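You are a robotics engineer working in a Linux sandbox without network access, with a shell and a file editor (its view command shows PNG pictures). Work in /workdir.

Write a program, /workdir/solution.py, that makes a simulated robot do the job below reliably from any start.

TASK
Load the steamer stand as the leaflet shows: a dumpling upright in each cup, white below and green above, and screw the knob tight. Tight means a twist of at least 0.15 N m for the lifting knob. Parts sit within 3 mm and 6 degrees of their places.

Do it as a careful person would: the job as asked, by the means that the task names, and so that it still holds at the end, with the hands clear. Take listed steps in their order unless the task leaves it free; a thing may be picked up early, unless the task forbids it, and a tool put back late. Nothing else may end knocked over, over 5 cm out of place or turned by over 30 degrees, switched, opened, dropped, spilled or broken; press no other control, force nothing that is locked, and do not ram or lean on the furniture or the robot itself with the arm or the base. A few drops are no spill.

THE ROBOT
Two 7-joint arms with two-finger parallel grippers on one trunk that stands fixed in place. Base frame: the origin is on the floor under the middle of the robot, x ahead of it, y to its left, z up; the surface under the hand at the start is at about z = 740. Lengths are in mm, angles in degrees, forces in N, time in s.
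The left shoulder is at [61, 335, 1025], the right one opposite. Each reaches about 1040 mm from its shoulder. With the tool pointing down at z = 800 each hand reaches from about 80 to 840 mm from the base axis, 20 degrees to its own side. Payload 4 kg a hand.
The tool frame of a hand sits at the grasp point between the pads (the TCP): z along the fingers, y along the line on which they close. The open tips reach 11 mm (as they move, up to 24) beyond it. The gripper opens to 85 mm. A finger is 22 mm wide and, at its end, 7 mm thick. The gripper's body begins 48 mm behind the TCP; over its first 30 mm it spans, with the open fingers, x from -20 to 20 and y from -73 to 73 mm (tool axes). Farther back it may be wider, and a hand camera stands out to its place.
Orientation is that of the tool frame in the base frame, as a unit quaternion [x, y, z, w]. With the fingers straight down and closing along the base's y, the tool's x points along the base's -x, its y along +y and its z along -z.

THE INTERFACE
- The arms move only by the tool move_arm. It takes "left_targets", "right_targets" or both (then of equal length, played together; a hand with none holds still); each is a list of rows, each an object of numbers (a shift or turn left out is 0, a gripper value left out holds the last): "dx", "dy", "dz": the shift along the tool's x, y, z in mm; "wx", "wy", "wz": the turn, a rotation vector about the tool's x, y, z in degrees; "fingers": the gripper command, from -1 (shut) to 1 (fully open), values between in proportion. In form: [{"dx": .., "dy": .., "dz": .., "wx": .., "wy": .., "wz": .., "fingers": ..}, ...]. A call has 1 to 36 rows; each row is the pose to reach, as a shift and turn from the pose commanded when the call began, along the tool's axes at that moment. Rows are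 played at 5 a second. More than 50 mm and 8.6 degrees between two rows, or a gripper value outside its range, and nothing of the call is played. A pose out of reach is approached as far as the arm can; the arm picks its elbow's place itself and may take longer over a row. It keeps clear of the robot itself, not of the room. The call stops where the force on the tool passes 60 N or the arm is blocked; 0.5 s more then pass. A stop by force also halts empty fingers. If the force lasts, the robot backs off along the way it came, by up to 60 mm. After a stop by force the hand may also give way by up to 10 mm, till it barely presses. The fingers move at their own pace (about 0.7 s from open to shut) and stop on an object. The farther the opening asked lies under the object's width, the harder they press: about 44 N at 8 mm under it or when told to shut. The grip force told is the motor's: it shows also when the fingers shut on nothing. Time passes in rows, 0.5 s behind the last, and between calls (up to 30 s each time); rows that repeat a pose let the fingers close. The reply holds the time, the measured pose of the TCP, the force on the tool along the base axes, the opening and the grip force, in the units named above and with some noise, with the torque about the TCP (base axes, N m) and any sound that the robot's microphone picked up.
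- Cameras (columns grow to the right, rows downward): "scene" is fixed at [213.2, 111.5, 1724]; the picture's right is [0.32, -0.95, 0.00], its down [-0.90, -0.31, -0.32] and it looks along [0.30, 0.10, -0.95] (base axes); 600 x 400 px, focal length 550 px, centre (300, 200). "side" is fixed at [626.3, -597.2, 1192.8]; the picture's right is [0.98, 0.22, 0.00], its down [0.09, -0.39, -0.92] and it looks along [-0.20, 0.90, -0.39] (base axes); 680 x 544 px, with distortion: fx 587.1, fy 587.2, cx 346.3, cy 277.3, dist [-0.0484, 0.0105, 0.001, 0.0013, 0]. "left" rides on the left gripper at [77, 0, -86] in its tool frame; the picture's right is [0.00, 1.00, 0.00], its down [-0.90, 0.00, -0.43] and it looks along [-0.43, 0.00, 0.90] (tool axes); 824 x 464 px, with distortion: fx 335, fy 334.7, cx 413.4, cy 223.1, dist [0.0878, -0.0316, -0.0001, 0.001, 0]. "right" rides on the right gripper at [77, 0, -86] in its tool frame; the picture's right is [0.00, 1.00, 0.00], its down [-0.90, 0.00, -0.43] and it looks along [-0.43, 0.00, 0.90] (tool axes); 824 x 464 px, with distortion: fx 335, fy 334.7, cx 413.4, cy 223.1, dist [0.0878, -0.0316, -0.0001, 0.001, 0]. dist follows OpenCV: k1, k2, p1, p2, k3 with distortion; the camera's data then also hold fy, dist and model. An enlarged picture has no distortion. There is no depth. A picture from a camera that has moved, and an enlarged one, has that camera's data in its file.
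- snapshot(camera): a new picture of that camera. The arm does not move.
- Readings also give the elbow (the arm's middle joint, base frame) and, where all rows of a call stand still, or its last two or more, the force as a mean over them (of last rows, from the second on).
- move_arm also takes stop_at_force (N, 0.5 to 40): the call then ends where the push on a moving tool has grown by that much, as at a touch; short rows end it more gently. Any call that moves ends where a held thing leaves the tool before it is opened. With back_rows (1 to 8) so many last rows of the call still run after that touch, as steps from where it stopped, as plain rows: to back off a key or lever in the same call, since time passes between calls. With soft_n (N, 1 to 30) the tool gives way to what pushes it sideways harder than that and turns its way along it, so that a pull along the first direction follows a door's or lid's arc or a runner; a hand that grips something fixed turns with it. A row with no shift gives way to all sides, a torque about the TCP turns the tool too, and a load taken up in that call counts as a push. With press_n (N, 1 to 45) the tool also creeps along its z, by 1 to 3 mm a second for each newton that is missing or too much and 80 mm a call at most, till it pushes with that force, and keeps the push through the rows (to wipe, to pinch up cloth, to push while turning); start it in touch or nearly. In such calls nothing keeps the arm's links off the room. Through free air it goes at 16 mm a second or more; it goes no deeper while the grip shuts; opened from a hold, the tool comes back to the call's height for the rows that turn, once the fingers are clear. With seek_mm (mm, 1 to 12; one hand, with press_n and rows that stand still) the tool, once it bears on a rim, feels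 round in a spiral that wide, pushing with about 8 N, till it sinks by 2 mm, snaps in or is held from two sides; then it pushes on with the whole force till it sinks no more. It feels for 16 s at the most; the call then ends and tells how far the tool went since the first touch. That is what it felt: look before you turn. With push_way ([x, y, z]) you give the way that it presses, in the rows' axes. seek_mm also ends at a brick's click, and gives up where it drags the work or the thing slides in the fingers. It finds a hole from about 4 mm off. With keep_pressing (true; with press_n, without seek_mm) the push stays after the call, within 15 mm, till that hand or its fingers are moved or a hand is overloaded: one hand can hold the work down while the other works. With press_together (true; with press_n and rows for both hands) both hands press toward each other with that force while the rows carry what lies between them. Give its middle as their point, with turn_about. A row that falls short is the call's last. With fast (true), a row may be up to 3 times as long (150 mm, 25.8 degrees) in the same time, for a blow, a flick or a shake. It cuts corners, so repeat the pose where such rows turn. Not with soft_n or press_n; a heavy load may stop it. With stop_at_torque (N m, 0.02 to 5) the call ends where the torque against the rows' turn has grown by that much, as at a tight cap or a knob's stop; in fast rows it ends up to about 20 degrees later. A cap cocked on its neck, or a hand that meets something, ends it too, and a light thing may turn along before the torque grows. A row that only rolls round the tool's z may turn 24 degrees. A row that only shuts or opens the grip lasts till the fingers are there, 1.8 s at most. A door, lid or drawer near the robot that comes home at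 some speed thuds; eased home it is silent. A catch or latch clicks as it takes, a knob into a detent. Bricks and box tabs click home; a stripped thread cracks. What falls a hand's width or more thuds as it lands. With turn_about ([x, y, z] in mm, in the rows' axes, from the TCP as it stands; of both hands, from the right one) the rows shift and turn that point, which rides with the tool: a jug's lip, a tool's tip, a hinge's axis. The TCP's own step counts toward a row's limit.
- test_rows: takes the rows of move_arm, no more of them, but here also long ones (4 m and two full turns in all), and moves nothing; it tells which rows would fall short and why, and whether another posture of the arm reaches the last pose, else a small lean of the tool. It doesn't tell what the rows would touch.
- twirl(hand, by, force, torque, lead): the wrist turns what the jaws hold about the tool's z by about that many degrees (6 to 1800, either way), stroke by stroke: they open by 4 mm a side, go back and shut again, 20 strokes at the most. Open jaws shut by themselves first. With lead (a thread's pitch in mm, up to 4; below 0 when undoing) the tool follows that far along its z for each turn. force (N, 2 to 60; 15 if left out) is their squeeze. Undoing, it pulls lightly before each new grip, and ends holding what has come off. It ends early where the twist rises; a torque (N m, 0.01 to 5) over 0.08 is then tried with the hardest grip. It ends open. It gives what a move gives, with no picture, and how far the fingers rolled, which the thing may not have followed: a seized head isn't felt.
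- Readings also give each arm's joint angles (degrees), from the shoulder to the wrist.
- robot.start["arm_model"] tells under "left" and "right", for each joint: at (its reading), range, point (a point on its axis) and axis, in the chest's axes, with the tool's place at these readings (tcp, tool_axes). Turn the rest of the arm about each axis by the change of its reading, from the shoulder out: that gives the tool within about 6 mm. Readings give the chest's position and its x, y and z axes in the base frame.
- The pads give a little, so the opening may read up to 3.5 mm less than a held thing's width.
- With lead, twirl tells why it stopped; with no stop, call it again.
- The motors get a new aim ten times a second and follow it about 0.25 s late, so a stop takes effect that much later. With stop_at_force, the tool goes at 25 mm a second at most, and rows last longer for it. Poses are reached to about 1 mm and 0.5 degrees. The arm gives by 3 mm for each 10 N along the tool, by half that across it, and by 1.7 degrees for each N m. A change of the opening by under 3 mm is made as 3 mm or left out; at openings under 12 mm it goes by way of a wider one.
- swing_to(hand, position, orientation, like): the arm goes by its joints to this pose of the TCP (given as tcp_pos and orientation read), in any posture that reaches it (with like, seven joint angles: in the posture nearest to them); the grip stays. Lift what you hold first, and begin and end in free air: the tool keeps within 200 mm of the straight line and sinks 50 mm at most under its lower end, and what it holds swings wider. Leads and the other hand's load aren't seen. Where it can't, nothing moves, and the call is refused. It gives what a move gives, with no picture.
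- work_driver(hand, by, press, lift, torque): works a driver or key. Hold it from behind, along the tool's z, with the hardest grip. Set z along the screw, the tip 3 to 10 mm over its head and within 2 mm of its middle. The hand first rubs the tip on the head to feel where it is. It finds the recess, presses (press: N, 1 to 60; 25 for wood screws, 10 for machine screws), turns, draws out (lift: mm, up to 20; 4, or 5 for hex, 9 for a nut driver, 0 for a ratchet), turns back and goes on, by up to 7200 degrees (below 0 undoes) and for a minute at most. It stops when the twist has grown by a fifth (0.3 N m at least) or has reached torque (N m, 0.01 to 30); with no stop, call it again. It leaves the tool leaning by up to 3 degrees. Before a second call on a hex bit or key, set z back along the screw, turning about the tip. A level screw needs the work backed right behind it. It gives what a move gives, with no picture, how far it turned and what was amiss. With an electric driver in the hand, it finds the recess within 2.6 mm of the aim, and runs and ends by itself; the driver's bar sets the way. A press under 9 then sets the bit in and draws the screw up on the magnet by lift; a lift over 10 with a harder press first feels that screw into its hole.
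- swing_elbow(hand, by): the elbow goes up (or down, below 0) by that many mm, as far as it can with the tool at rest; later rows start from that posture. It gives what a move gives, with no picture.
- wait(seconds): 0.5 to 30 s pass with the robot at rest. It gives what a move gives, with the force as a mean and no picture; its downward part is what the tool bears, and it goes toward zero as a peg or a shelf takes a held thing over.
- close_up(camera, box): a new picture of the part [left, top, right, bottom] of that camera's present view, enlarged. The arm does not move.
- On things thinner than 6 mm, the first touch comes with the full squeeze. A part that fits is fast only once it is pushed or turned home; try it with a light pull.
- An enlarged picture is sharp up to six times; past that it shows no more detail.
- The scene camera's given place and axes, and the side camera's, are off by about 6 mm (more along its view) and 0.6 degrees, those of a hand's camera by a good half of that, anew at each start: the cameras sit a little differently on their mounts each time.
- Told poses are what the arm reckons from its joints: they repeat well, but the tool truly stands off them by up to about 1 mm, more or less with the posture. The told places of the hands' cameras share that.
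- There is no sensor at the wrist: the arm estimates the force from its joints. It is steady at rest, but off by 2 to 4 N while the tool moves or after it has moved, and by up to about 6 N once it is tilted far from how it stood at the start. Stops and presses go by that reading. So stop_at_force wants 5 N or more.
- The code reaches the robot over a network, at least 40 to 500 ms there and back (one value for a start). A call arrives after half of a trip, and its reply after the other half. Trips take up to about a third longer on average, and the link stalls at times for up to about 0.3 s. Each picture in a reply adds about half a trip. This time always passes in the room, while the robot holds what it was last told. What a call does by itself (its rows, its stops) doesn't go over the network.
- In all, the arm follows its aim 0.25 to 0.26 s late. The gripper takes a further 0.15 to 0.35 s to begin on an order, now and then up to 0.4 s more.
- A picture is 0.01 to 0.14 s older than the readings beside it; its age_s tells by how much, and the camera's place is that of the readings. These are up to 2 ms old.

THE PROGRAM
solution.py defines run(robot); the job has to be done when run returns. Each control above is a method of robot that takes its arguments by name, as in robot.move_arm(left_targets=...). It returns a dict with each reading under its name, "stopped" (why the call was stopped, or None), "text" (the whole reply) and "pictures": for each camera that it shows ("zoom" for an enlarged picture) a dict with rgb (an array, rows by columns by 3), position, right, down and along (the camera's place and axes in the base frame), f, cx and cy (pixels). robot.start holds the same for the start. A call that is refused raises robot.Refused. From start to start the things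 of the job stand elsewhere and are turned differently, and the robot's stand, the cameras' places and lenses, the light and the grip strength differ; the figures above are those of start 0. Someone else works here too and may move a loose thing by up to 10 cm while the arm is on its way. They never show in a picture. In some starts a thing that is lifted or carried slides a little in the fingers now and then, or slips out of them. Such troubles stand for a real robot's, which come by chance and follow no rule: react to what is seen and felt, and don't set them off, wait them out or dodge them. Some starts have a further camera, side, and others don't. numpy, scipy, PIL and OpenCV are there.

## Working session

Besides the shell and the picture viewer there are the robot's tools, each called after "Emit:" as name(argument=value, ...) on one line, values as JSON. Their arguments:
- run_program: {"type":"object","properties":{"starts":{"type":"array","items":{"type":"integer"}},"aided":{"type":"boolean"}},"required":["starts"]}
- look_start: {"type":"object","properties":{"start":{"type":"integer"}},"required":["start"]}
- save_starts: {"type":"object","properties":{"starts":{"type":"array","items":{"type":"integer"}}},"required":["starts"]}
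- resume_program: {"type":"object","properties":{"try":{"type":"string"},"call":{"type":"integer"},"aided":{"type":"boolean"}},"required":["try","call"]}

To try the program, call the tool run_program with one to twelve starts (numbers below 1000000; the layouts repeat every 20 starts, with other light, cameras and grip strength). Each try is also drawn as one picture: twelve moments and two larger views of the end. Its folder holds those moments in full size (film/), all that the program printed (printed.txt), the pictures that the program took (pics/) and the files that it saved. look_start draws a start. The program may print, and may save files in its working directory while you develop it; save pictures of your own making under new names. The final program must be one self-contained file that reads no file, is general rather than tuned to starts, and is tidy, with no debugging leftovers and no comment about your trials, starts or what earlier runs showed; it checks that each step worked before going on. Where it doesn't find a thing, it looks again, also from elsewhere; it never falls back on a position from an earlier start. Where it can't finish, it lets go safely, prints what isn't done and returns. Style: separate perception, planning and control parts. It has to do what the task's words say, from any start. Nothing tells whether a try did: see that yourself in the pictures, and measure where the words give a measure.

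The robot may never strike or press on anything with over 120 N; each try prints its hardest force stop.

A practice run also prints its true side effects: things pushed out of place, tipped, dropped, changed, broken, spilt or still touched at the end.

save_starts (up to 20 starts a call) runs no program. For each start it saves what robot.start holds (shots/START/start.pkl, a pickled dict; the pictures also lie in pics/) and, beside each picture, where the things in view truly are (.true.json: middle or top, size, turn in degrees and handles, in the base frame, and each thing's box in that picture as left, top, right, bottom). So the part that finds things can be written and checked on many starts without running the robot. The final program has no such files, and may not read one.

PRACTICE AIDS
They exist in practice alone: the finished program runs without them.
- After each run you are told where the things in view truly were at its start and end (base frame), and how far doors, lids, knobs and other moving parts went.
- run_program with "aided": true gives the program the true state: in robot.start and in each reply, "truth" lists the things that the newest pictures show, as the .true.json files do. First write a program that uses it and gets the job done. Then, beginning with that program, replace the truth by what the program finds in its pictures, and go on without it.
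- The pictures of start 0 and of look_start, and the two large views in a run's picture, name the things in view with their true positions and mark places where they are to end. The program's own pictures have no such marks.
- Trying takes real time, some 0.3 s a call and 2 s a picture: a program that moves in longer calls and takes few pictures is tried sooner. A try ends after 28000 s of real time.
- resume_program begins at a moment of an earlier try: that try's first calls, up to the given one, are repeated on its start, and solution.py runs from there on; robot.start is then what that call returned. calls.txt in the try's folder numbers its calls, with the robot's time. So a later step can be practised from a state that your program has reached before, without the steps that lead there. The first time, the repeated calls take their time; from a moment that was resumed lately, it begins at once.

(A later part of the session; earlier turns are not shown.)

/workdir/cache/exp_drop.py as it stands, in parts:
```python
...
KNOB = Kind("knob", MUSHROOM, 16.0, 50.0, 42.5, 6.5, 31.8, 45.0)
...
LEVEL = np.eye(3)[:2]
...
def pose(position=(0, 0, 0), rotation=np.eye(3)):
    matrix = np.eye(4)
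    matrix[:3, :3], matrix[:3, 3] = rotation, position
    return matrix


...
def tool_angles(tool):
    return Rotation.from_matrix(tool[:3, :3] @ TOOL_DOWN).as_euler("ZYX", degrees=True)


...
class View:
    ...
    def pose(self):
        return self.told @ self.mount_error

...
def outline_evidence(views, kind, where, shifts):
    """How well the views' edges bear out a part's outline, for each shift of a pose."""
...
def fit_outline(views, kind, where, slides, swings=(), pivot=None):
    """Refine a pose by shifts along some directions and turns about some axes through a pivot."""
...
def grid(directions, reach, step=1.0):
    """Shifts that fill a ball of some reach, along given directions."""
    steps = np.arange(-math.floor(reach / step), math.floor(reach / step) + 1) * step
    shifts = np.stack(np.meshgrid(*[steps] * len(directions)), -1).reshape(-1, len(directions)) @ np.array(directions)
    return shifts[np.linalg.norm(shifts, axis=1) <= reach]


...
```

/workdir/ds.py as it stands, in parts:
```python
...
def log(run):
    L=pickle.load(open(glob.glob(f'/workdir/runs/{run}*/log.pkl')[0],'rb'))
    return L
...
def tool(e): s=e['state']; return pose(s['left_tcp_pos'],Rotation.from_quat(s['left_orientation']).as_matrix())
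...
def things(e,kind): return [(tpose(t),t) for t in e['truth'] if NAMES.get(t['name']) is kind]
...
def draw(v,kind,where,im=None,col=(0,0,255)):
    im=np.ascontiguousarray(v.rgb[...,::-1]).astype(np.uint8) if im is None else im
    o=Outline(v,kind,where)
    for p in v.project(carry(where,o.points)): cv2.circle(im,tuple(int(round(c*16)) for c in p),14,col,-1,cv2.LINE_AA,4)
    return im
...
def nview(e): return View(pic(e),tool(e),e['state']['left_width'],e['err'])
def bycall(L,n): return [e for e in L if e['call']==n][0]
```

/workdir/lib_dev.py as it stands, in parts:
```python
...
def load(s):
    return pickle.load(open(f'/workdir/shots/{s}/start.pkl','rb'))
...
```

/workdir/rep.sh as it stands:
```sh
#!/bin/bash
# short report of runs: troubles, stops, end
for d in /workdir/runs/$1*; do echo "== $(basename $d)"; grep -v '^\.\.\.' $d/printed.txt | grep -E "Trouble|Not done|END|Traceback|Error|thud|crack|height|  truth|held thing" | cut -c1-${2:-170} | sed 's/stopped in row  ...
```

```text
truly, at the end (base frame, mm): steamer stand middle [535.0, 165.0, 793.0], turned -90.0 degrees; short sleeve middle [535.0, 166.0, 762.0], turned -82.0 degrees; steamer plate middle [535.0, 165.0, 783.0], turned -89.0 degrees; white potato dumpling middle [569.0, 201.0, 790.0], turned 13.0 degrees; white potato dumpling middle [502.0, 131.0, 790.0], turned -69.0 degrees; white potato dumpling middle [499.0, 200.0, 790.0], turned -120.0 degrees; white potato dumpling middle [569.0, 132.0, 790.0], turned -89.0 degrees; long sleeve middle [535.0, 164.0, 802.0], turned 136.0 degrees; steamer plate middle [535.0, 164.0, 830.0], turned -88.0 degrees; green potato dumpling middle [569.0, 132.0, 837.0], turned -72.0 degrees; green potato dumpling middle [500.0, 198.0, 837.0],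 turned -34.0 degrees; green potato dumpling middle [502.0, 129.0, 837.0], turned 91.0 degrees; green potato dumpling middle [568.0, 199.0, 837.0], turned 126.0 degrees; lifting knob middle [427.0, 121.0, 773.0], turned -88.0 degrees; peg board middle [425.0, 179.0, 750.0], turned -88.0 degrees; green dumpling board middle [579.0, -37.0, 744.0], turned -87.0 degrees
                                                                                                                                                                                                                                                                                                                                                                                                                                                                                                                                                                                                                                                                                                                                                                                                                                                                                                                                                                                                                                                                                                                                                                                                                                                                                                                                                                                                                                                                                                                                                                                                                                                                                                                                                                                                                                                                                                                                                                                                                                                                                                               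                                                                                                                                                                                                                                                                                                                                                                                                                                                                                   .

start 5: the program ran to its end; ended at 1057 s after 417 calls; force stops 0; side effects: none; picture: runs/027_start5/film.png
truly, at the start (base frame, mm): steamer stand middle [408.0, 161.0, 793.0], turned 88.0 degrees; short sleeve middle [247.0, 234.0, 758.0], turned -89.0 degrees; steamer plate middle [323.0, 385.0, 751.0], turned 83.0 degrees; white potato dumpling middle [484.0, 439.0, 763.0], turned -90.0 degrees; white potato dumpling middle [484.0, 383.0, 763.0], turned -53.0 degrees; white potato dumpling middle [484.0, 327.0, 763.0], turned -16.0 degrees; white potato dumpling middle [484.0, 271.0, 763.0], turned 21.0 degrees; long sleeve middle [248.0, 176.0, 765.0], turned -89.0 degrees; steamer plate middle [322.0, -59.0, 751.0], turned -165.0 degrees; green potato dumpling middle [484.0, 59.0, 763.0], turned -90.0 degrees; green potato dumpling middle [484.0, 3.0, 763.0], turned -53.0 degrees; green potato dumpling middle [484.0, -53.0, 763.0], turned -16.0 degrees; green potato dumpling middle [484.0, -109.0, 763.0], turned 21.0 degrees; lifting knob middle [248.0, 118.0, 773.0], turned -89.0 degrees; green dumpling board middle [484.0, -25.0, 744.0], turned -90.0 degrees; white dumpling board middle [484.0, 355.0, 744.0], turned -90.0 degrees
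truly, at the end (base frame, mm): steamer stand middle [407.0, 161.0, 793.0], turned 88.0 degrees; short sleeve middle [407.0, 160.0, 762.0], turned -66.0 degrees; steamer plate middle [408.0, 160.0, 783.0], turned 90.0 degrees; white potato dumpling middle [442.0, 194.0, 790.0], turned 45.0 degrees; white potato dumpling middle [374.0, 126.0, 790.0], turned -68.0 degrees; white potato dumpling middle [375.0, 195.0, 790.0], turned 0.0 degrees; white potato dumpling middle [443.0, 125.0, 790.0], turned -84.0 degrees; long sleeve middle [407.0, 161.0, 802.0], turned 60.0 degrees; steamer plate middle [408.0, 161.0, 830.0], turned 180.0 degrees; green potato dumpling middle [442.0, 126.0, 837.0], turned -75.0 degrees; green potato dumpling middle [374.0, 195.0, 837.0], turned -37.0 degrees; green potato dumpling middle [373.0, 127.0, 837.0], turned 90.0 degrees; green potato dumpling middle [441.0, 193.0, 837.0], turned 111.0 degrees; lifting knob middle [407.0, 161.0, 857.0], turned -98.0 degrees; peg board middle [248.0, 176.0, 750.0], turned -90.0 degrees; green dumpling board middle [484.0, -25.0, 744.0], turned -90.0 degrees
                                                                                                                                                                                                                                                                                                                                                                                                                                                                                                                                                                                                                                                                                                                                                                                                                                                                                                                                                                                                                                                                                                                                                                                                                                                                                                     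                                                                                                                                                                                                                                                                                                                                                                                                                                                                                                                                                                                                                                                                                                                                                                                                                                                                                                                                                                                                                                                                                                                                                                                                                                                                                             .

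start 10: the program ran to its end; ended at 905 s after 406 calls; force stops 0; side effects: none; picture: runs/027_start10/film.png
truly, at the start (base frame, mm): steamer stand middle [435.0, 165.0, 793.0], turned -90.0 degrees; short sleeve middle [297.0, 269.0, 758.0], turned -96.0 degrees; steamer plate middle [327.0, 425.0, 751.0], turned 70.0 degrees; white potato dumpling middle [484.0, 439.0, 763.0], turned -90.0 degrees; white potato dumpling middle [484.0, 383.0, 763.0], turned -53.0 degrees; white potato dumpling middle [484.0, 327.0, 763.0], turned -16.0 degrees; white potato dumpling middle [484.0, 271.0, 763.0], turned 21.0 degrees; long sleeve middle [291.0, 212.0, 765.0], turned -96.0 degrees; steamer plate middle [329.0, -62.0, 751.0], turned -101.0 degrees; green potato dumpling middle [484.0, 59.0, 763.0], turned -90.0 degrees; green potato dumpling middle [484.0, 3.0, 763.0], turned -53.0 degrees; green potato dumpling middle [484.0, -53.0, 763.0], turned -16.0 degrees; green potato dumpling middle [484.0, -109.0, 763.0], turned 21.0 degrees; lifting knob middle [284.0, 154.0, 773.0], turned -96.0 degrees; green dumpling board middle [484.0, -25.0, 744.0], turned -90.0 degrees; three well tin middle [310.0, -265.0, 764.0], turned -90.0 degrees
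truly, at the end (base frame, mm): steamer stand middle [435.0, 165.0, 793.0], turned -91.0 degrees; short sleeve middle [435.0, 166.0, 762.0], turned 153.0 degrees; steamer plate middle [435.0, 165.0, 783.0], turned 90.0 degrees; white potato dumpling middle [469.0, 198.0, 790.0], turned 41.0 degrees; white potato dumpling middle [401.0, 130.0, 790.0], turned -14.0 degrees; white potato dumpling middle [401.0, 199.0, 790.0], turned -1.0 degrees; white potato dumpling middle [469.0, 131.0, 790.0], turned -86.0 degrees; long sleeve middle [435.0, 165.0, 802.0], turned -33.0 degrees; steamer plate middle [435.0, 165.0, 830.0], turned -90.0 degrees; green potato dumpling middle [468.0, 131.0, 837.0], turned -76.0 degrees; green potato dumpling middle [401.0, 200.0, 837.0], turned -38.0 degrees; green potato dumpling middle [401.0, 131.0, 837.0], turned 89.0 degrees; green potato dumpling middle [469.0, 199.0, 837.0], turned 110.0 degrees; lifting knob middle [435.0, 165.0, 857.0], turned -120.0 degrees; peg board middle [290.0, 212.0, 750.0], turned -96.0 degrees; steamer stand leaflet middle [637.0, 170.0, 873.0], turned -89.0 degrees
                                                                                                                                                                                                                                                                                                                                                                                                                                                                                                                                                                                                                                                                                                                                                                                                                                                                                                                                                                                                                                                                                                                                                                                                                                                                                                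                                                                                                                                                                                                                                                                                                                                                                                                                                                                                                                                                                                                                                                                                                                                                                                                                                                                                                                                                                                                                                                                                                                                                                                                                                                                                                  .

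start 9: the program ran to its end; ended at 959 s after 421 calls; force stops 0; side effects: none; picture: runs/027_start9/film.png
truly, at the start (base frame, mm): steamer stand middle [535.0, 165.0, 793.0], turned -90.0 degrees; short sleeve middle [379.0, 220.0, 758.0], turned -72.0 degrees; steamer plate middle [404.0, 379.0, 751.0], turned -89.0 degrees; white potato dumpling middle [581.0, 467.0, 763.0], turned -95.0 degrees; white potato dumpling middle [576.0, 411.0, 763.0], turned -58.0 degrees; white potato dumpling middle [571.0, 355.0, 763.0], turned -21.0 degrees; white potato dumpling middle [566.0, 299.0, 763.0], turned 16.0 degrees; long sleeve middle [397.0, 165.0, 765.0], turned -72.0 degrees; steamer plate middle [411.0, -73.0, 751.0], turned -84.0 degrees; green potato dumpling middle [584.0, 59.0, 763.0], turned -90.0 degrees; green potato dumpling middle [584.0, 3.0, 763.0], turned -53.0 degrees; green potato dumpling middle [584.0, -53.0, 763.0], turned -16.0 degrees; green potato dumpling middle [584.0, -109.0, 763.0], turned 21.0 degrees; lifting knob middle [415.0, 109.0, 773.0], turned -72.0 degrees; green dumpling board middle [584.0, -25.0, 744.0], turned -90.0 degrees; white dumpling board middle [574.0, 383.0, 744.0], turned -95.0 degrees
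truly, at the end (base frame, mm): steamer stand middle [535.0, 165.0, 793.0], turned -90.0 degrees; short sleeve middle [535.0, 165.0, 762.0], turned -76.0 degrees; steamer plate middle [536.0, 165.0, 783.0], turned -90.0 degrees; white potato dumpling middle [570.0, 200.0, 790.0], turned -66.0 degrees; white potato dumpling middle [501.0, 132.0, 790.0], turned -59.0 degrees; white potato dumpling middle [500.0, 199.0, 790.0], turned -111.0 degrees; white potato dumpling middle [569.0, 132.0, 790.0], turned -74.0 degrees; long sleeve middle [535.0, 165.0, 802.0], turned -41.0 degrees; steamer plate middle [535.0, 165.0, 830.0], turned -91.0 degrees; green potato dumpling middle [569.0, 131.0, 837.0], turned -75.0 degrees; green potato dumpling middle [501.0, 199.0, 837.0], turned -37.0 degrees; green potato dumpling middle [500.0, 132.0, 837.0], turned 90.0 degrees; green potato dumpling middle [570.0, 199.0, 837.0], turned 111.0 degrees; lifting knob middle [535.0, 165.0, 857.0], turned -110.0 degrees; peg board middle [396.0, 165.0, 750.0], turned -72.0 degrees; steamer stand leaflet middle [733.0, 151.0, 873.0], turned -91.0 degrees
                                                                                                                                                                                                                                                                                                                                                                                                                                                                                                                                                                                                                                                                                                                                                                                                                                                                                                                                                                                                                                                                                                                                                                                                                                                                                            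                                                                                                                                                                                                                                                                                                                                                                                                                                                                                                                                                                                                                                                                                                                                                                                                                                                                                                                                                                                                                                                                                                                                                                                                                                                                                                      .

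start 15: the program ran to its end; ended at 924 s after 404 calls; force stops 0; side effects: none; picture: runs/027_start15/film.png
truly, at the start (base frame, mm): steamer stand middle [423.0, 163.0, 793.0], turned -91.0 degrees; short sleeve middle [258.0, 208.0, 758.0], turned -93.0 degrees; steamer plate middle [336.0, 352.0, 751.0], turned -93.0 degrees; white potato dumpling middle [484.0, 439.0, 763.0], turned -90.0 degrees; white potato dumpling middle [484.0, 383.0, 763.0], turned -53.0 degrees; white potato dumpling middle [484.0, 327.0, 763.0], turned -16.0 degrees; white potato dumpling middle [484.0, 271.0, 763.0], turned 21.0 degrees; long sleeve middle [255.0, 151.0, 765.0], turned -93.0 degrees; steamer plate middle [333.0, -50.0, 751.0], turned -91.0 degrees; green potato dumpling middle [484.0, 59.0, 763.0], turned -90.0 degrees; green potato dumpling middle [484.0, 3.0, 763.0], turned -53.0 degrees; green potato dumpling middle [484.0, -53.0, 763.0], turned -16.0 degrees; green potato dumpling middle [484.0, -109.0, 763.0], turned 21.0 degrees; lifting knob middle [252.0, 93.0, 773.0], turned -93.0 degrees; green dumpling board middle [484.0, -25.0, 744.0], turned -90.0 degrees; white dumpling board middle [484.0, 355.0, 744.0], turned -90.0 degrees
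truly, at the end (base frame, mm): steamer stand middle [423.0, 163.0, 793.0], turned -93.0 degrees; short sleeve middle [423.0, 163.0, 762.0], turned 135.0 degrees; steamer plate middle [423.0, 162.0, 783.0], turned -92.0 degrees; white potato dumpling middle [459.0, 195.0, 790.0], turned 43.0 degrees; white potato dumpling middle [388.0, 130.0, 790.0], turned -70.0 degrees; white potato dumpling middle [390.0, 197.0, 790.0], turned -2.0 degrees; white potato dumpling middle [456.0, 126.0, 790.0], turned -86.0 degrees; long sleeve middle [423.0, 162.0, 802.0], turned -80.0 degrees; steamer plate middle [423.0, 162.0, 830.0], turned -92.0 degrees; green potato dumpling middle [456.0, 127.0, 837.0], turned -77.0 degrees; green potato dumpling middle [390.0, 197.0, 837.0], turned -40.0 degrees; green potato dumpling middle [388.0, 129.0, 837.0], turned 88.0 degrees; green potato dumpling middle [458.0, 196.0, 837.0], turned 110.0 degrees; lifting knob middle [423.0, 163.0, 857.0], turned -104.0 degrees; peg board middle [255.0, 151.0, 750.0], turned -93.0 degrees; steamer stand leaflet middle [632.0, 165.0, 873.0], turned -90.0 degrees
                                                                                                                                                                                                                                                                                                                                                                                                                                                                                                                                                                                                                                                                                                                                                                                                                                                                                                                                                                                                                                                                                                                                                                                                                                                                                               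                                                                                                                                                                                                                                                                                                                                                                                                                                                                                                                                                                                                                                                                                                                                                                                                                                                                                                                                                                                                                                                                                                                                                                                                                                                                                                   .

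start 16: the program ran to its end; ended at 1022 s after 418 calls; force stops 0; side effects: none; picture: runs/027_start16/film.png
truly, at the start (base frame, mm): steamer stand middle [435.0, 165.0, 793.0], turned -90.0 degrees; short sleeve middle [291.0, 219.0, 758.0], turned -95.0 degrees; steamer plate middle [319.0, 391.0, 751.0], turned 103.0 degrees; white potato dumpling middle [491.0, 464.0, 763.0], turned -87.0 degrees; white potato dumpling middle [493.0, 408.0, 763.0], turned -50.0 degrees; white potato dumpling middle [496.0, 352.0, 763.0], turned -13.0 degrees; white potato dumpling middle [498.0, 296.0, 763.0], turned 24.0 degrees; long sleeve middle [286.0, 161.0, 765.0], turned -95.0 degrees; steamer plate middle [334.0, -76.0, 751.0], turned -91.0 degrees; green potato dumpling middle [485.0, 61.0, 763.0], turned -86.0 degrees; green potato dumpling middle [489.0, 5.0, 763.0], turned -49.0 degrees; green potato dumpling middle [494.0, -51.0, 763.0], turned -12.0 degrees; green potato dumpling middle [498.0, -107.0, 763.0], turned 25.0 degrees; lifting knob middle [281.0, 103.0, 773.0], turned -95.0 degrees; green dumpling board middle [492.0, -23.0, 744.0], turned -86.0 degrees; white dumpling board middle [495.0, 380.0, 744.0], turned -87.0 degrees
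truly, at the end (base frame, mm): steamer stand middle [436.0, 165.0, 793.0], turned -92.0 degrees; short sleeve middle [436.0, 165.0, 762.0], turned -3.0 degrees; steamer plate middle [436.0, 165.0, 783.0], turned 88.0 degrees; white potato dumpling middle [472.0, 198.0, 790.0], turned -138.0 degrees; white potato dumpling middle [402.0, 131.0, 790.0], turned 54.0 degrees; white potato dumpling middle [403.0, 201.0, 790.0], turned -122.0 degrees; white potato dumpling middle [470.0, 129.0, 790.0], turned -84.0 degrees; long sleeve middle [437.0, 165.0, 802.0], turned -125.0 degrees; steamer plate middle [437.0, 165.0, 830.0], turned -91.0 degrees; green potato dumpling middle [469.0, 130.0, 837.0], turned -72.0 degrees; green potato dumpling middle [403.0, 200.0, 837.0], turned -51.0 degrees; green potato dumpling middle [402.0, 130.0, 837.0], turned 76.0 degrees; green potato dumpling middle [472.0, 197.0, 837.0], turned 115.0 degrees; lifting knob middle [436.0, 165.0, 857.0], turned -103.0 degrees; peg board middle [287.0, 161.0, 750.0], turned -95.0 degrees; steamer stand leaflet middle [648.0, 114.0, 873.0], turned -91.0 degrees
                                                                                                                                                                                                                                                                                                                                                                                                                                                                                                                                                                                                                                                                                                                                                                                                                                                                                                                                                                                                                                                                                                                                                                                                                                                                                             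                                                                                                                                                                                                                                                                                                                                                                                                                                                                                                                                                                                                                                                                                                                                                                                                                                                                                                                                                                                                                                                                                                                                                                                                                                                                                                     .
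```

```bash
cd /workdir; ./rep.sh 027 200; grep -v '^ *\.$' runs/027_start12/printed.txt | tail -50 | cut -c1-250
```

```text
== 027_start10
        truth sh[297,269,758,0]
        truth sh[297,269,758,0]
   #132 t=248.7 swing_to stop: LEFT | thud | tcp [470.5, 268.1, 899.3] w 35.4 f 0.1 F [0.3, -1.6, 0.9]
Trouble: the white dumpling slipped out of the fingers.
        truth wh[484,439,763,0] wh[481,309,763,0] wh[400,198,790,0] wh[469,131,790,0]
   #273 t=489.7 move_arm stop: LEFT | None | tcp [484.6, 3.2, 784.9] w 36.7 f 0.2 F [0.1, 0.7, -2.3]
     #406 height knob 2 [435.  165.  829.9] err [-0.1  0.  -2.1] tilt 0.1/0
END 406 904.5 tight True rolled 2169.0 elbow 405.0 325.0 wall 510.0 cpu 39
== 027_start12
        truth sh[423,237,758,0]
        truth sh[423,237,758,0]
   #81 t=161.9 move_arm stop: LEFT | thud | tcp [572.5, 288.9, 899.6] w 36.0 f 0.0 F [-1.4, -0.2, -1.7]
Trouble: the white dumpling slipped out of the fingers.
        truth wh[578,457,763,0] wh[576,401,763,0] wh[573,345,763,0] wh[557,295,763,0]
   #105 t=212.6 move_arm stop: LEFT | None | tcp [556.5, 294.6, 777.2] w 36.4 f 0.0 F [0.1, 0.0, 1.3]
   #134 t=270.1 move_arm stop: LEFT | None | tcp [498.3, 200.3, 806.1] w 36.4 f 1.3 F [-0.4, 0.1, 0.5]
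   #289 t=536.9 move_arm stop: LEFT | None | tcp [580.3, -65.6, 784.3] w 37.2 f 1.1 F [-1.4, -0.3, -1.9]
   #317 t=585.3 swing_to stop: LEFT | thud | tcp [588.9, -84.3, 899.6] w 36.0 f 0.0 F [-1.0, -0.4, -0.3]
Trouble: the green dumpling slipped out of the fingers.
        truth gr[569,132,837,0] gr[500,198,837,0] gr[502,130,837,0] gr[586,-103,763,0]
Trouble: the knob is not where it was.
        truth kn[427,121,773,0]
Trouble: the knob is not where it was.
        truth kn[427,121,773,0]
Trouble: the knob is not where it was.
        truth kn[427,121,773,0]
Trouble: the knob is not where it was.
        truth kn[427,121,773,0]
Trouble: the knob is not where it was.
        truth kn[427,121,773,0]
Trouble: the knob is not where it was.
Not done: the step would not work.
END 455 849.3 tight False rolled 0 elbow 382.3 0 wall 510.0 cpu 52
== 027_start13
        truth sh[272,209,758,0]
        truth sh[272,209,758,0]
     #374 height knob 2 [427.1 162.6 831.1] err [-0.   0.7 -0.9] tilt 0.4/0
END 374 936.9 tight True rolled 2170.0 elbow 413.1 323.0 wall 513.0 cpu 30
== 027_start14
        truth sh[264,334,758,0]
        truth sh[264,334,758,0]
   #159 t=338.1 move_arm stop: LEFT | None | tcp [492.5, 547.2, 783.9] w 36.8 f 0.1 F [1.0, -0.3, 0.7]
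     #388 height knob 2 [411.4 261.8 830.2] err [-0.6 -1.2 -1.8] tilt 0.1/0
END 388 969.5 tight True rolled 2169.0 elbow 436.1 356.0 wall 612.0 cpu 31
== 027_start15
        truth sh[258,208,758,0]
        truth sh[258,208,758,0]
   #129 t=257.0 move_arm stop: LEFT | None | tcp [483.9, 383.4, 785.1] w 36.7 f 0.8 F [1.0, -0.1, -1.2]
   #266 t=486.8 move_arm stop: LEFT | None | tcp [484.0, -52.6, 786.2] w 36.4 f 0.8 F [0.6, -0.3, -1.6]
   #294 t=532.6 move_arm stop: LEFT | None | tcp [483.9, -108.8, 818.4] w 36.4 f 0.0 F [0.4, -0.4, -1.4]
Trouble: the green dumpling slipped out of the fingers.
        truth gr[458,128,837,0] gr[389,195,837,0] gr[389,128,837,0] gr[486,-107,763,0]
     #404 height knob 2 [423.3 162.7 831. ] err [ 0.3 -0.2 -1. ] tilt 0.0/0
END 404 923.8 tight True rolled 2169.0 elbow 399.9 324.0 wall 513.0 cpu 35
== 027_start16
        truth sh[291,219,758,0]
        truth sh[291,219,758,0]
   #153 t=330.6 swing_to stop: LEFT | thud | tcp [488.1, 269.2, 906.5] w 35.9 f 0.1 F [0.6, -0.1, 0.7]
Trouble: the white dumpling slipped out of the fingers.
        truth wh[520,297,763,0] wh[402,130,790,0] wh[401,200,790,0] wh[470,131,790,0]
   #219 t=471.9 move_arm stop: LEFT | None | tcp [275.3, -133.7, 818.6] w 0.0 f 29.7 F [0.3, 0.4, -1.9]
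Trouble: the plate slipped out of the fingers.
        truth pl[435,165,783,0] pl[334,-77,751,0]
     #418 height knob 2 [436.4 164.7 830.8] err [ 0.4 -0.4 -1.2] tilt 0.2/0
END 418 1021.2 tight True rolled 2169.0 elbow 386.8 324.1 wall 510.0 cpu 47
== 027_start5
        truth sh[247,234,758,0]
        truth sh[247,234,758,0]
   #39 t=103.3 move_arm stop: LEFT | None | tcp [247.6, 232.1, 865.6] w 0.0 f 29.9 F [1.5, -0.1, -0.2]
Trouble: the short sleeve slipped out of the fingers.
        truth sh[249,234,758,0]
   #80 t=196.1 move_arm stop: LEFT | None | tcp [374.0, 320.3, 895.9] w 0.0 f 33.1 F [0.3, -0.2, 0.8]
Trouble: the plate slipped out of the fingers.
        truth pl[358,341,751,0] pl[322,-59,751,0]
   #172 t=383.0 move_arm stop: LEFT | None | tcp [482.4, 382.5, 785.0] w 36.8 f 0.8 F [-0.4, 0.2, -0.7]
   #310 t=651.2 move_arm stop: LEFT | None | tcp [484.6, -52.5, 867.0] w 34.8 f 2.0 F [1.0, 0.2, -0.6]
     #417 height knob 2 [407.3 160.7 831.4] err [ 0.2 -0.3 -0.6] tilt 0.1/0
END 417 1056.4 tight True rolled 2169.0 elbow 403.1 322.0 wall 510.0 cpu 51
== 027_start9
        truth sh[379,220,758,0]
        truth sh[379,220,758,0]
Trouble: something is in the hand's way.
        truth pl[404,379,751,0] pl[411,-73,751,0]
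   #127 t=254.8 move_arm stop: LEFT | None | tcp [570.9, 355.3, 785.8] w 36.5 f 1.5 F [-0.7, 1.4, 1.2]
Trouble: the white dumpling is not where it was.
        truth wh[575,427,763,0] wh[501,132,790,0] wh[500,199,790,0] wh[569,132,790,0]
     #421 height knob 2 [533.6 165.9 831.1] err [-1.5  0.8 -0.9] tilt 0.3/0
END 421 959.1 tight True rolled 2169.0 elbow 387.9 327.1 wall 510.0 cpu 43
     #316 held green dumpling s=0.69 w=36.8 f=1.2 slid [-0.5  0.  -0.1] 0.0 err [-0.1  0.   0.6] tilt 0.0/0
   #317 t=585.3 swing_to stop: stopped (left hand): the held thing left the tool; the commanded pose  | thud | tcp [588.9, -84.3, 899.6] w 36.0 f 0.0 F [-1.0, -0.4, -0.3]
     #318 held green dumpling s=0.05 w=36.0 f=0.0 slid [-4.9 -0.  -0.9] 0.0 err [  1.5  19.6 122.5] tilt 0.7/0
Trouble: the green dumpling slipped out of the fingers.
     #330 plate sight<check_stand [0.4 0.1] err [-0.7  0.3 -0.1] tilt 0.1/0
     #330 stock gr[586,-104,748,0] kn[427,121,748,0]
        truth gr[569,132,837,0] gr[500,198,837,0] gr[502,130,837,0] gr[586,-103,763,0]
     #334 standing green dumpling sight<locate s=0.85 err [ 0.1 -0.2 -0.2] tilt 0.0/0
     #336 standing green dumpling sight<locate s=0.71 err [ 0.1 -0.2 -0.2] tilt 0.0/0
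     #344 held green dumpling s=0.66 w=36.0 f=1.6 slid [1.  0.  0.2] 0.0 err [ 0.4 -0.3  1. ] tilt 0.1/0
     #346 plate sight<check_stand [0.5 0.1] err [-0.6  0.6  0.3] tilt 0.0/0
     #347 held green dumpling s=0.64 w=36.0 f=2.1 slid [0. 0. 0.] 0.0 err [-0.5  0.3  0.8] tilt 0.3/0
     #352 plate sight<check_stand [0.4 0.3] err [-0.8  0.8  0.2] tilt 0.1/0
     #352 cup seated<inspect s=0.82 off [ 0.5 -0.5] err [-0.2  0.1 -0.6] tilt 0.0/0
The green dumpling is in place.
     #356 standing knob sight<locate s=0.72 err [-0.1  0.4 -0.2] tilt 0.0/0
     #358 standing knob sight<locate s=0.27 err [-0.9  7.2 -0.2] tilt 0.0/0
Trouble: the knob is not where it was.
     #371 plate sight<check_stand [0.5 0.1] err [-0.7  0.2 -0. ] tilt 0.1/0
     #371 stock kn[427,121,748,0]
        truth kn[427,121,773,0]
     #375 standing knob sight<locate s=0.72 err [ 0.2  0.6 -0.2] tilt 0.0/0
     #377 standing knob sight<locate s=0.27 err [-0.6  7.5 -0.2] tilt 0.0/0
Trouble: the knob is not where it was.
     #390 plate sight<check_stand [0.5 0.1] err [-0.5  0.5  0.3] tilt 0.0/0
     #390 stock kn[428,121,748,0]
        truth kn[427,121,773,0]
     #394 standing knob sight<locate s=0.71 err [-0.   0.5 -0.2] tilt 0.0/0
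     #396 standing knob sight<locate s=0.27 err [-0.4  7.4 -0.2] tilt 0.0/0
Trouble: the knob is not where it was.
     #409 plate sight<check_stand [0.3 0.1] err [-0.3  0.6 -0.3] tilt 0.0/0
     #409 stock kn[427,121,748,0]
        truth kn[427,121,773,0]
     #413 standing knob sight<locate s=0.72 err [-0.1  0.5 -0.2] tilt 0.0/0
     #415 standing knob sight<locate s=0.28 err [-0.6  8.5 -0.2] tilt 0.0/0
Trouble: the knob is not where it was.
     #428 plate sight<check_stand [0.5 0.1] err [-0.6  0.2 -0.3] tilt 0.1/0
     #428 stock kn[427,121,748,0]
        truth kn[427,121,773,0]
     #432 standing knob sight<locate s=0.70 err [-0.1  1.3 -0.2] tilt 0.0/0
     #435 standing knob sight<locate s=0.25 err [-1.7  8.1 -0.2] tilt 0.0/0
Trouble: the knob is not where it was.
     #448 plate sight<check_stand [0.5 0. ] err [-0.5  0.8  0.1] tilt 0.0/0
     #448 stock kn[427,121,748,0]
        truth kn[427,121,773,0]
     #452 standing knob sight<locate s=0.70 err [-0.2  0.6 -0.2] tilt 0.0/0
     #455 standing knob sight<locate s=0.28 err [-0.3  7.5 -0.2] tilt 0.0/0
Trouble: the knob is not where it was.
Not done: the step would not work.
END 455 849.3 tight False rolled 0 elbow 382.3 0 wall 510.0 cpu 52
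```

```bash
cd /workdir; cat > t35.py <<'E'
from ds import *
L=log('027_start12')
ims=[]
for n in (356,358):
    e=bycall(L,n); v=nview(e); w=things(e,KNOB)[0][0]
    im=draw(v,KNOB,w); ims.append(im); print(tool(e)[:3,3],tool_angles(tool(e)), im.shape)
    for floors in ((),):
        f=fit_outline([v],KNOB,w,LEVEL); print(f.support,f.pose[:3,3]-w[:3,3])
        S=grid(LEVEL,8.0); ev=outline_evidence([v],KNOB,w,S); print(S[np.argmax(ev)],ev.max(),ev[np.argmin(np.linalg.norm(S,axis=1))])
cv2.imwrite('pics/k12.png',np.vstack(ims))
E
python t35.py
```

```text
[426.5 120.9 891.2] [-164.93967009    0.24231515   -0.08360097] (460, 824, 3)
0.7208715735821969 [-0.00207175  0.48404291  0.        ]
[0. 0. 0.] 0.5099129146185168 0.5099129146185168
[426.8 121.  806.9] [-164.93993626   -0.25733733    0.19724779] (460, 824, 3)
0.30126209282759064 [-0.38109605  0.63000543  0.        ]
[-1.  7.  0.] 0.1465134020564698 0.10310713500199584
```

View /workdir/pics/k12.png

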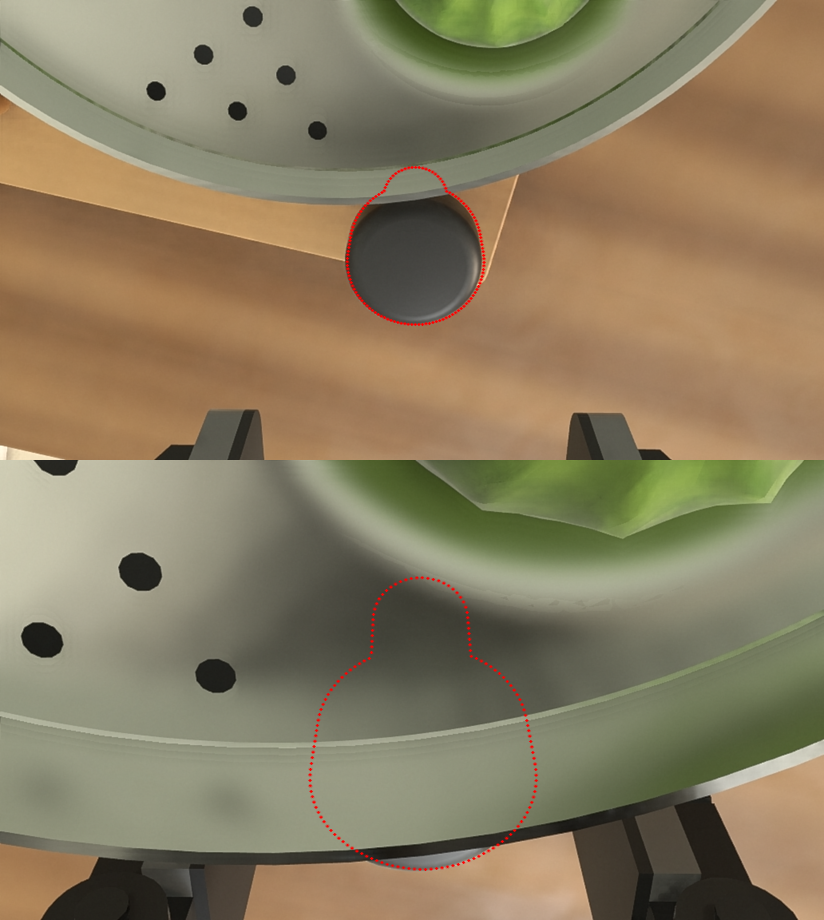

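```bash
cd /workdir; grep -v '^ *\.$' runs/027_start9/printed.txt | grep -B8 -A6 "Trouble" | cut -c1-260
```

```text
     #33 standing short sleeve sight<locate s=0.81 err [-1.6  0.7  0.9] tilt 0.0/0
     #37 held short sleeve s=0.78 w=19.7 f=34.9 slid [-0.6 -0.2  0.1] 0.5 err [-1.1  0.5  0.7] tilt 0.4/0
     #39 standing stand sight<check_stand s=0.80 err [-1.8  0.5  0.4] tilt 0.0/0
     #40 held short sleeve s=0.82 w=19.7 f=34.9 slid [-0.1  0.1 -0.4] 0.2 err [-0.5  0.5 -0. ] tilt 0.3/0
     #46 standing stand sight<check_stand s=0.83 err [-1.6  0.7  0.4] tilt 0.0/0
     #47 standing short sleeve sight<seated s=0.49 err [-2.   0.5  0.9] tilt 0.3/0
The short sleeve is in place.
     #51 plate sight<locate [0.7 0.1] err [-1.9  0.6 -0.2] tilt 0.3/0
Trouble: something is in the hand's way.
     #67 standing stand sight<check_stand s=0.78 err [-2.7 -0.1  0.4] tilt 0.0/0
     #67 stock pl[402,378,740,0] pl[410,-72,740,0] wh[568,354,748,0] wh[573,409,748,0] wh[578,465,748,0] wh[563,299,748,0] gr[581,60,748,0] gr[581,3,748,0] gr[581,-52,748,0] gr[581,-108,748,0] lo[395,165,748,0] kn[413,110,748,0]
        truth pl[404,379,751,0] pl[411,-73,751,0]
     #71 plate sight<locate [1.2 0.1] err [-1.9  0.6 -0.1] tilt 0.3/0
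     #76 plate check_load<take [2.5 1.6] err [-1.5 -0.1  0.1] tilt 1.7/1
     #79 standing stand sight<check_stand s=0.78 err [-1.5  0.4  0.4] tilt 0.0/0
--
     #153 held white dumpling s=0.71 w=36.8 f=1.1 slid [0. 0. 0.] 0.0 err [-1.1  0.2  1.3] tilt 0.5/0
     #155 plate sight<check_stand [0.5 0.1] err [-1.9  1.   0.7] tilt 0.2/0
     #156 held white dumpling s=0.59 w=36.8 f=0.7 slid [ 0.5  0.  -0. ] 0.0 err [-0.6  0.7  0.8] tilt 0.2/1
     #161 plate sight<check_stand [0.4 0.1] err [-2.   0.8  0.9] tilt 0.2/0
     #161 cup seated<inspect s=0.85 off [-0.5  0.5] err [-1.5  0.4  0.3] tilt 0.0/0
The white dumpling is in place.
     #165 standing white dumpling sight<locate s=0.86 err [-1.8 -0.6  0.4] tilt 0.0/0
     #168 standing white dumpling sight<locate s=0.32 err [-1.  37.4  0.4] tilt 0.0/0
Trouble: the white dumpling is not where it was.
     #181 plate sight<check_stand [1.3 0. ] err [-2.5 -0.1 -0.1] tilt 0.3/0
     #181 stock pl[410,-72,740,0] wh[572,425,748,0] gr[581,-52,748,0] gr[581,3,748,0] gr[581,60,748,0] gr[581,-108,748,0] lo[395,164,748,0] kn[413,110,748,0]
        truth wh[575,427,763,0] wh[501,132,790,0] wh[500,199,790,0] wh[569,132,790,0]
     #185 standing white dumpling sight<locate s=0.88 err [-1.6 -0.4  0.4] tilt 0.0/0
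     #188 standing white dumpling sight<locate s=0.77 err [-1.4 -0.2  0.4] tilt 0.0/0
     #196 held white dumpling s=0.64 w=35.7 f=2.3 slid [ 0.5 -0.   0. ] 0.0 err [-0.2  0.2  0.9] tilt 0.0/0
```

```bash
cd /workdir; sed -n 46,58p runs/027_start9/calls.txt | cut -c1-330; python - <<'E'
from ds import *
L=log('027_start9')
for e in L:
    if 48<e['call']<72: print(e['call'],e['tag'],e['state']['left_tcp_pos'],np.round(tool_angles(tool(e)),1),e['state']['left_joint angles'])
E
```

```text
46 107.2 s snapshot
47 107.5 s close_up
48 109.1 s move_arm
49 110.3 s wait
50 112.7 s swing_to
51 113.0 s snapshot
52 114.3 s move_arm
53 120.0 s move_arm
54 121.1 s move_arm
55 124.3 s move_arm
56 126.8 s move_arm
57 128.0 s wait
58 133.2 s swing_to
51 sight<locate<take<fit_next [370.3, 302.7, 894.4] [158.3   0.1   0.3] [4.5, 13.4, 0.1, 123.7, -0.5, 43.0, 17.7]
59 look_from<scan<restock<fit_next [350.5, 395.3, 999.9] [90.2  0.2 -0.1] [-7.7, 1.7, 5.6, 113.8, -0.4, 64.4, 103.3]
61 look_from<scan<restock<fit_next [349.9, 254.9, 1000.1] [90.2  0.   0. ] [7.1, 2.4, -7.4, 113.2, 0.3, 64.5, 75.2]
63 look_from<scan<restock<fit_next [350.2, 114.9, 1000.3] [90.2 -0.1  0.1] [36.0, 10.3, -0.5, 103.9, 0.1, 65.9, 53.4]
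65 look_from<scan<restock<fit_next [349.7, -25.1, 1000.0] [90.2 -0.2  0.1] [50.2, 22.7, -0.7, 86.5, 0.4, 71.0, 38.9]
67 look_from<scan<restock<fit_next [349.7, -165.0, 999.7] [90.2 -0.2 -0. ] [59.6, 38.7, 0.2, 59.3, 0.0, 82.2, 30.4]
71 sight<locate<take<fit_next [371.4, 302.1, 894.5] [158.1  -0.2   0.2] [7.5, 13.6, 3.3, 123.3, -1.2, 43.4, 18.4]
```

```bash
cd /workdir; cat t34.py; grep -n "def run" -A70 cache/exp_drop.py | tail -75; python - <<'E'
import pickle
s=pickle.load(open('/workdir/shots/0/start.pkl','rb'))
print(s['arm_model']['left']['range'])
E
```

```text
from t31 import *
R=float(sys.argv[1]); DZ=float(sys.argv[2])
def one(case):
    r,n,kn,c,tl,E=case; k=KINDS[kn]; V=[nview(e) for e in E]; t0=time.time()
    rng=np.random.default_rng(n); mid=c+heading(rng.uniform(0,360))*(R-3)+UP*rng.choice([-1,1])*(DZ-4)
    S=(grid(LEVEL,R,1.5)[:,None]+np.arange(-DZ,DZ+1,2)[:,None]*UP).reshape(-1,3)
    T={(t['name'],tuple(t['centre'])):t for e in E for t in e['truth'] if NAMES.get(t['name']) not in (None,PLATE,STAND)}
    for t in T.values():
        if np.linalg.norm(c-t['centre'])>3: S=S[np.linalg.norm(S+mid-t['centre'],axis=1)>0.7*(k.radius+NAMES[t['name']].radius)]
    f=search_fallen(V,k,mid,S); e=np.linalg.norm(carry(f.pose,k.height/2*UP)-c); ok=e<3 and abs(tilt(f.pose)-tl)<12
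    S2=S[np.linalg.norm(S+mid-c,axis=1)>1.4*k.radius+4]; g=search_fallen(V,k,mid,S2); e2=np.linalg.norm(carry(g.pose,k.height/2*UP)-c)
    return f"{r[9:]}:{n} {kn[:2]} {f.support:.2f}"+('' if ok else f" BAD e{e:.0f} t{tilt(f.pose):.0f}/{tl}")+f" (false {g.support:.2f} at {e2:.0f})"
if __name__=='__main__':
    cv2.setNumThreads(1)
    from multiprocessing import Pool
    C=[c for s in range(12,20) for c in cases('026_start%d'%s) if (s,c[1]) not in((14,173),(15,231))]
    with Pool(2) as p: print('; '.join(p.map(one,C)))
1612-        if 'scan' in e['tag']: T.update({(t['name'],tuple(t['centre'])):t for t in e['truth'] if t['name'] in _NAMES})
1613-    return ' '.join(_NAMES[t['name']].name[:2]+str([int(c) for c in t['centre']]+[t['tilt']]).replace(' ','') for t in T.values() if t['tilt'] or t['name']==next(k for k,v in _NAMES.items() if v is (JOB.remaining or [KNOB])[0]))
1614-def _wrap(name,after):
1615-    f=globals()[name]
1616-    def g(*a,**k):
1617-        r=f(*a,**k); after(r,*a,**k); return r
1618-    globals()[name]=g
1619-_who=lambda: sys._getframe(3).f_code.co_name+'<'+sys._getframe(4).f_code.co_name
1620-_wrap('measure_standing',lambda r,v,kind,*a,**k: print(f"     #{SPY.n} standing {kind.name} {_who()} s={r.support:.2f} {_truth(kind,r.pose)}"))
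1621-_wrap('measure_held',lambda r,v,kind,T,w,g: print(f"     #{SPY.n} held {kind.name} s={r.support:.2f} w={w} f={JOB.arm.squeeze} slid {np.round((r.pose-g)[:3,3]@T[:3,:3],1)} {difference(g,r.pose,True)[1]:.1f} {_truth(kind,r.pose)}"))
1622-_wrap('search_dumpling',lambda r,v,g,S: sys._getframe(2).f_code.co_name!='measure_held' and print(f"     #{SPY.n} cup {_who()} s={r.support:.2f} off {np.round((r.pose-g)[:2,3],1)} {_truth(JOB.remaining[0] if JOB.remaining[0] in DUMPLINGS else WHITE,r.pose)}"))
1623-_wrap('measure_height',lambda r,v,kind,g: print(f"     #{SPY.n} height {kind.name} {len(v)} {np.round(r[:3,3],1)} {_truth(kind,r)}"))
1624-_wrap('find_plate',lambda r,v,g,reach: print(f"     #{SPY.n} plate {_who()} {None if r is None else np.round(difference(g,r),1)} {_truth(PLATE,r)}"))
1625-_wrap('take_stock',lambda r,*a,**k: print(f"     #{SPY.n} stock",' '.join(p.kind.name[:2]+str(np.round([*p.pose[:3,3],tilt(p.pose)]).astype(int).tolist()).replace(' ','') for p in r)+'\n        truth '+_all()))
1626-_wrap('calibrate',lambda r,S: print(f"     calib {len(S)} {np.round(r[0][:3,3],1)} table {r[1][2,3]:.1f} res {r[2]:.2f}"))
1627-_init=Job.__init__
1628-def _init2(s,robot):
1629-    global JOB; JOB=s; _init(s,robot)
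1630-Job.__init__=_init2
1631-_run=run
1632:def run(robot):
1633-    global SPY; SPY=Spy(robot); t0=time.process_time()
1634-    try: _run(SPY)
1635-    except Exception: traceback.print_exc(file=sys.stdout)
1636-    finally: pickle.dump(LOG,open('log.pkl','wb'))
1637-    print('END',SPY.n,SPY.state['time_s'],'tight',JOB.tight,'rolled',getattr(SPY,'rolled',0),'elbow',SPY.elbow,getattr(SPY,'te',0),'wall',JOB.world.room.wall,'cpu',round(time.process_time()-t0)); print(' '*2500+'.')
1638-
1639-def _exp(s):
1640-    s.park_idle_arm(); s.insist(s.survey)
1641-    w=s.world; rng=np.random.default_rng(int(abs(w.stand.pose[0,3])*1000)%100000)
1642-    onstand=rng.random()<0.45
1643-    if onstand:
1644-        for _ in range(4): s.insist(s.fit_next)
1645-    parts=[p for p in w.loose if p.kind in (KNOB,*SLEEVES)]
1646-    for k in DUMPLINGS: parts+=[p for p in w.loose if p.kind is k][:2]
1647-    w.place_for=lambda kind: w.stand.pose[:3,3]+[0,0,110]
1648-    rng.shuffle(parts); over=0
1649-    def drop(p,how):
1650-        s.take(p); T=s.arm.pose
1651-        if how=='low': s.hand.move(shifted(T,-UP*rng.uniform(20,70)))
1652-        if how=='over': s.hand.go(shifted(T,(w.stand.pose[:3,3]+rng.uniform(25,60)*heading(rng.uniform(0,360))-T[:3,3])*[1,1,0]))
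1653-        if how=='moving':
1654-            d=(w.stand.pose[:3,3]-T[:3,3])*[1,1,0]*rng.uniform(.1,.5)
1655-            c=np.linalg.inv(T)@shifted(T,d); n=max(int(np.linalg.norm(d)/15),4); rows=[dict(dx=c[0,3]*i/n,dy=c[1,3]*i/n,dz=c[2,3]*i/n) for i in range(1,n+1)]
1656-            for r in rows[-4:]: r['fingers']=2*p.kind.opening/85-1
1657-            s.arm._rows(rows)
1658-        s.hand.load=None; s.arm.grip(p.kind.opening); s.arm.robot.wait(seconds=1.5); w.loose.remove(p)
1659-        print('DROP',p.kind.name,how,np.round(s.arm.pose[:3,3]))
1660-    for p in parts:
1661-        how=rng.choice(['low','top','moving','moving'])
1662-        if onstand and over<3: how='over'; over+=1
1663-        try: drop(p,how)
1664-        except Mishap as m: print('Trouble',m); s.hand.load=None
1665-    start={t['name']+str(t['centre']) for e in LOG[:6] for t in e['truth']}
1666-    def review(plates):
1667-        s.scan(0); T={}
1668-        for e in LOG[-6:]: T.update({(t['name'],tuple(t['centre'])):t for t in e['truth'] if t['name'] in _NAMES})
1669-        for k,t in T.items():
1670-            if plates:
1671-                if 'plate' in t['name']: print('PLATE',t['centre'],t['tilt'])
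1672-            elif t['name']+str(t['centre']) not in start and 'steamer' not in t['name'] and (t['tilt']>5 or t['centre'][2]>775 or rng.random()<.3):
1673-                print('LYING',SPY.n,t['name'],t['centre'],t['tilt'],t['yaw'])
1674-                for tool in s.plan.viewpoints(np.array(t['centre']),s.hand.body,((120,-12,110),(0,-12,110),(-120,-12,110))):
1675-                    try: s.hand.go(tool); s.eye.look_closely(np.array(t['centre']),2.0)
1676-                    except Mishap as m: print('Trouble',m)
1677-        if onstand and not plates:
1678-            for tool in s.plan.viewpoints(w.top_plate.middle,s.hand.body,((120,-5,130),(0,-5,130),(-120,-5,130))): s.hand.look_from(tool)
1679-    review(False)
1680-    for p in [p for p in w.loose if p.kind is PLATE]:
1681-        try: drop(p,'top')
1682-        except Mishap as m: print('Trouble',m); s.hand.load=None
1683-    review(True)
1684-    s.hand.go(tool_pose((250,330,1100),90,-40)); s.eye.look()
1685-Job.run=_exp
1686-for n in ('measure_standing','find_plate','take_stock'): globals()[n]=globals()[n].__closure__[1].cell_contents
[[-175.0, 175.0], [-126.0, 126.0], [-175.0, 175.0], [2.0, 145.0], [-175.0, 175.0], [-117.0, 117.0], [-175.0, 175.0]]
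```

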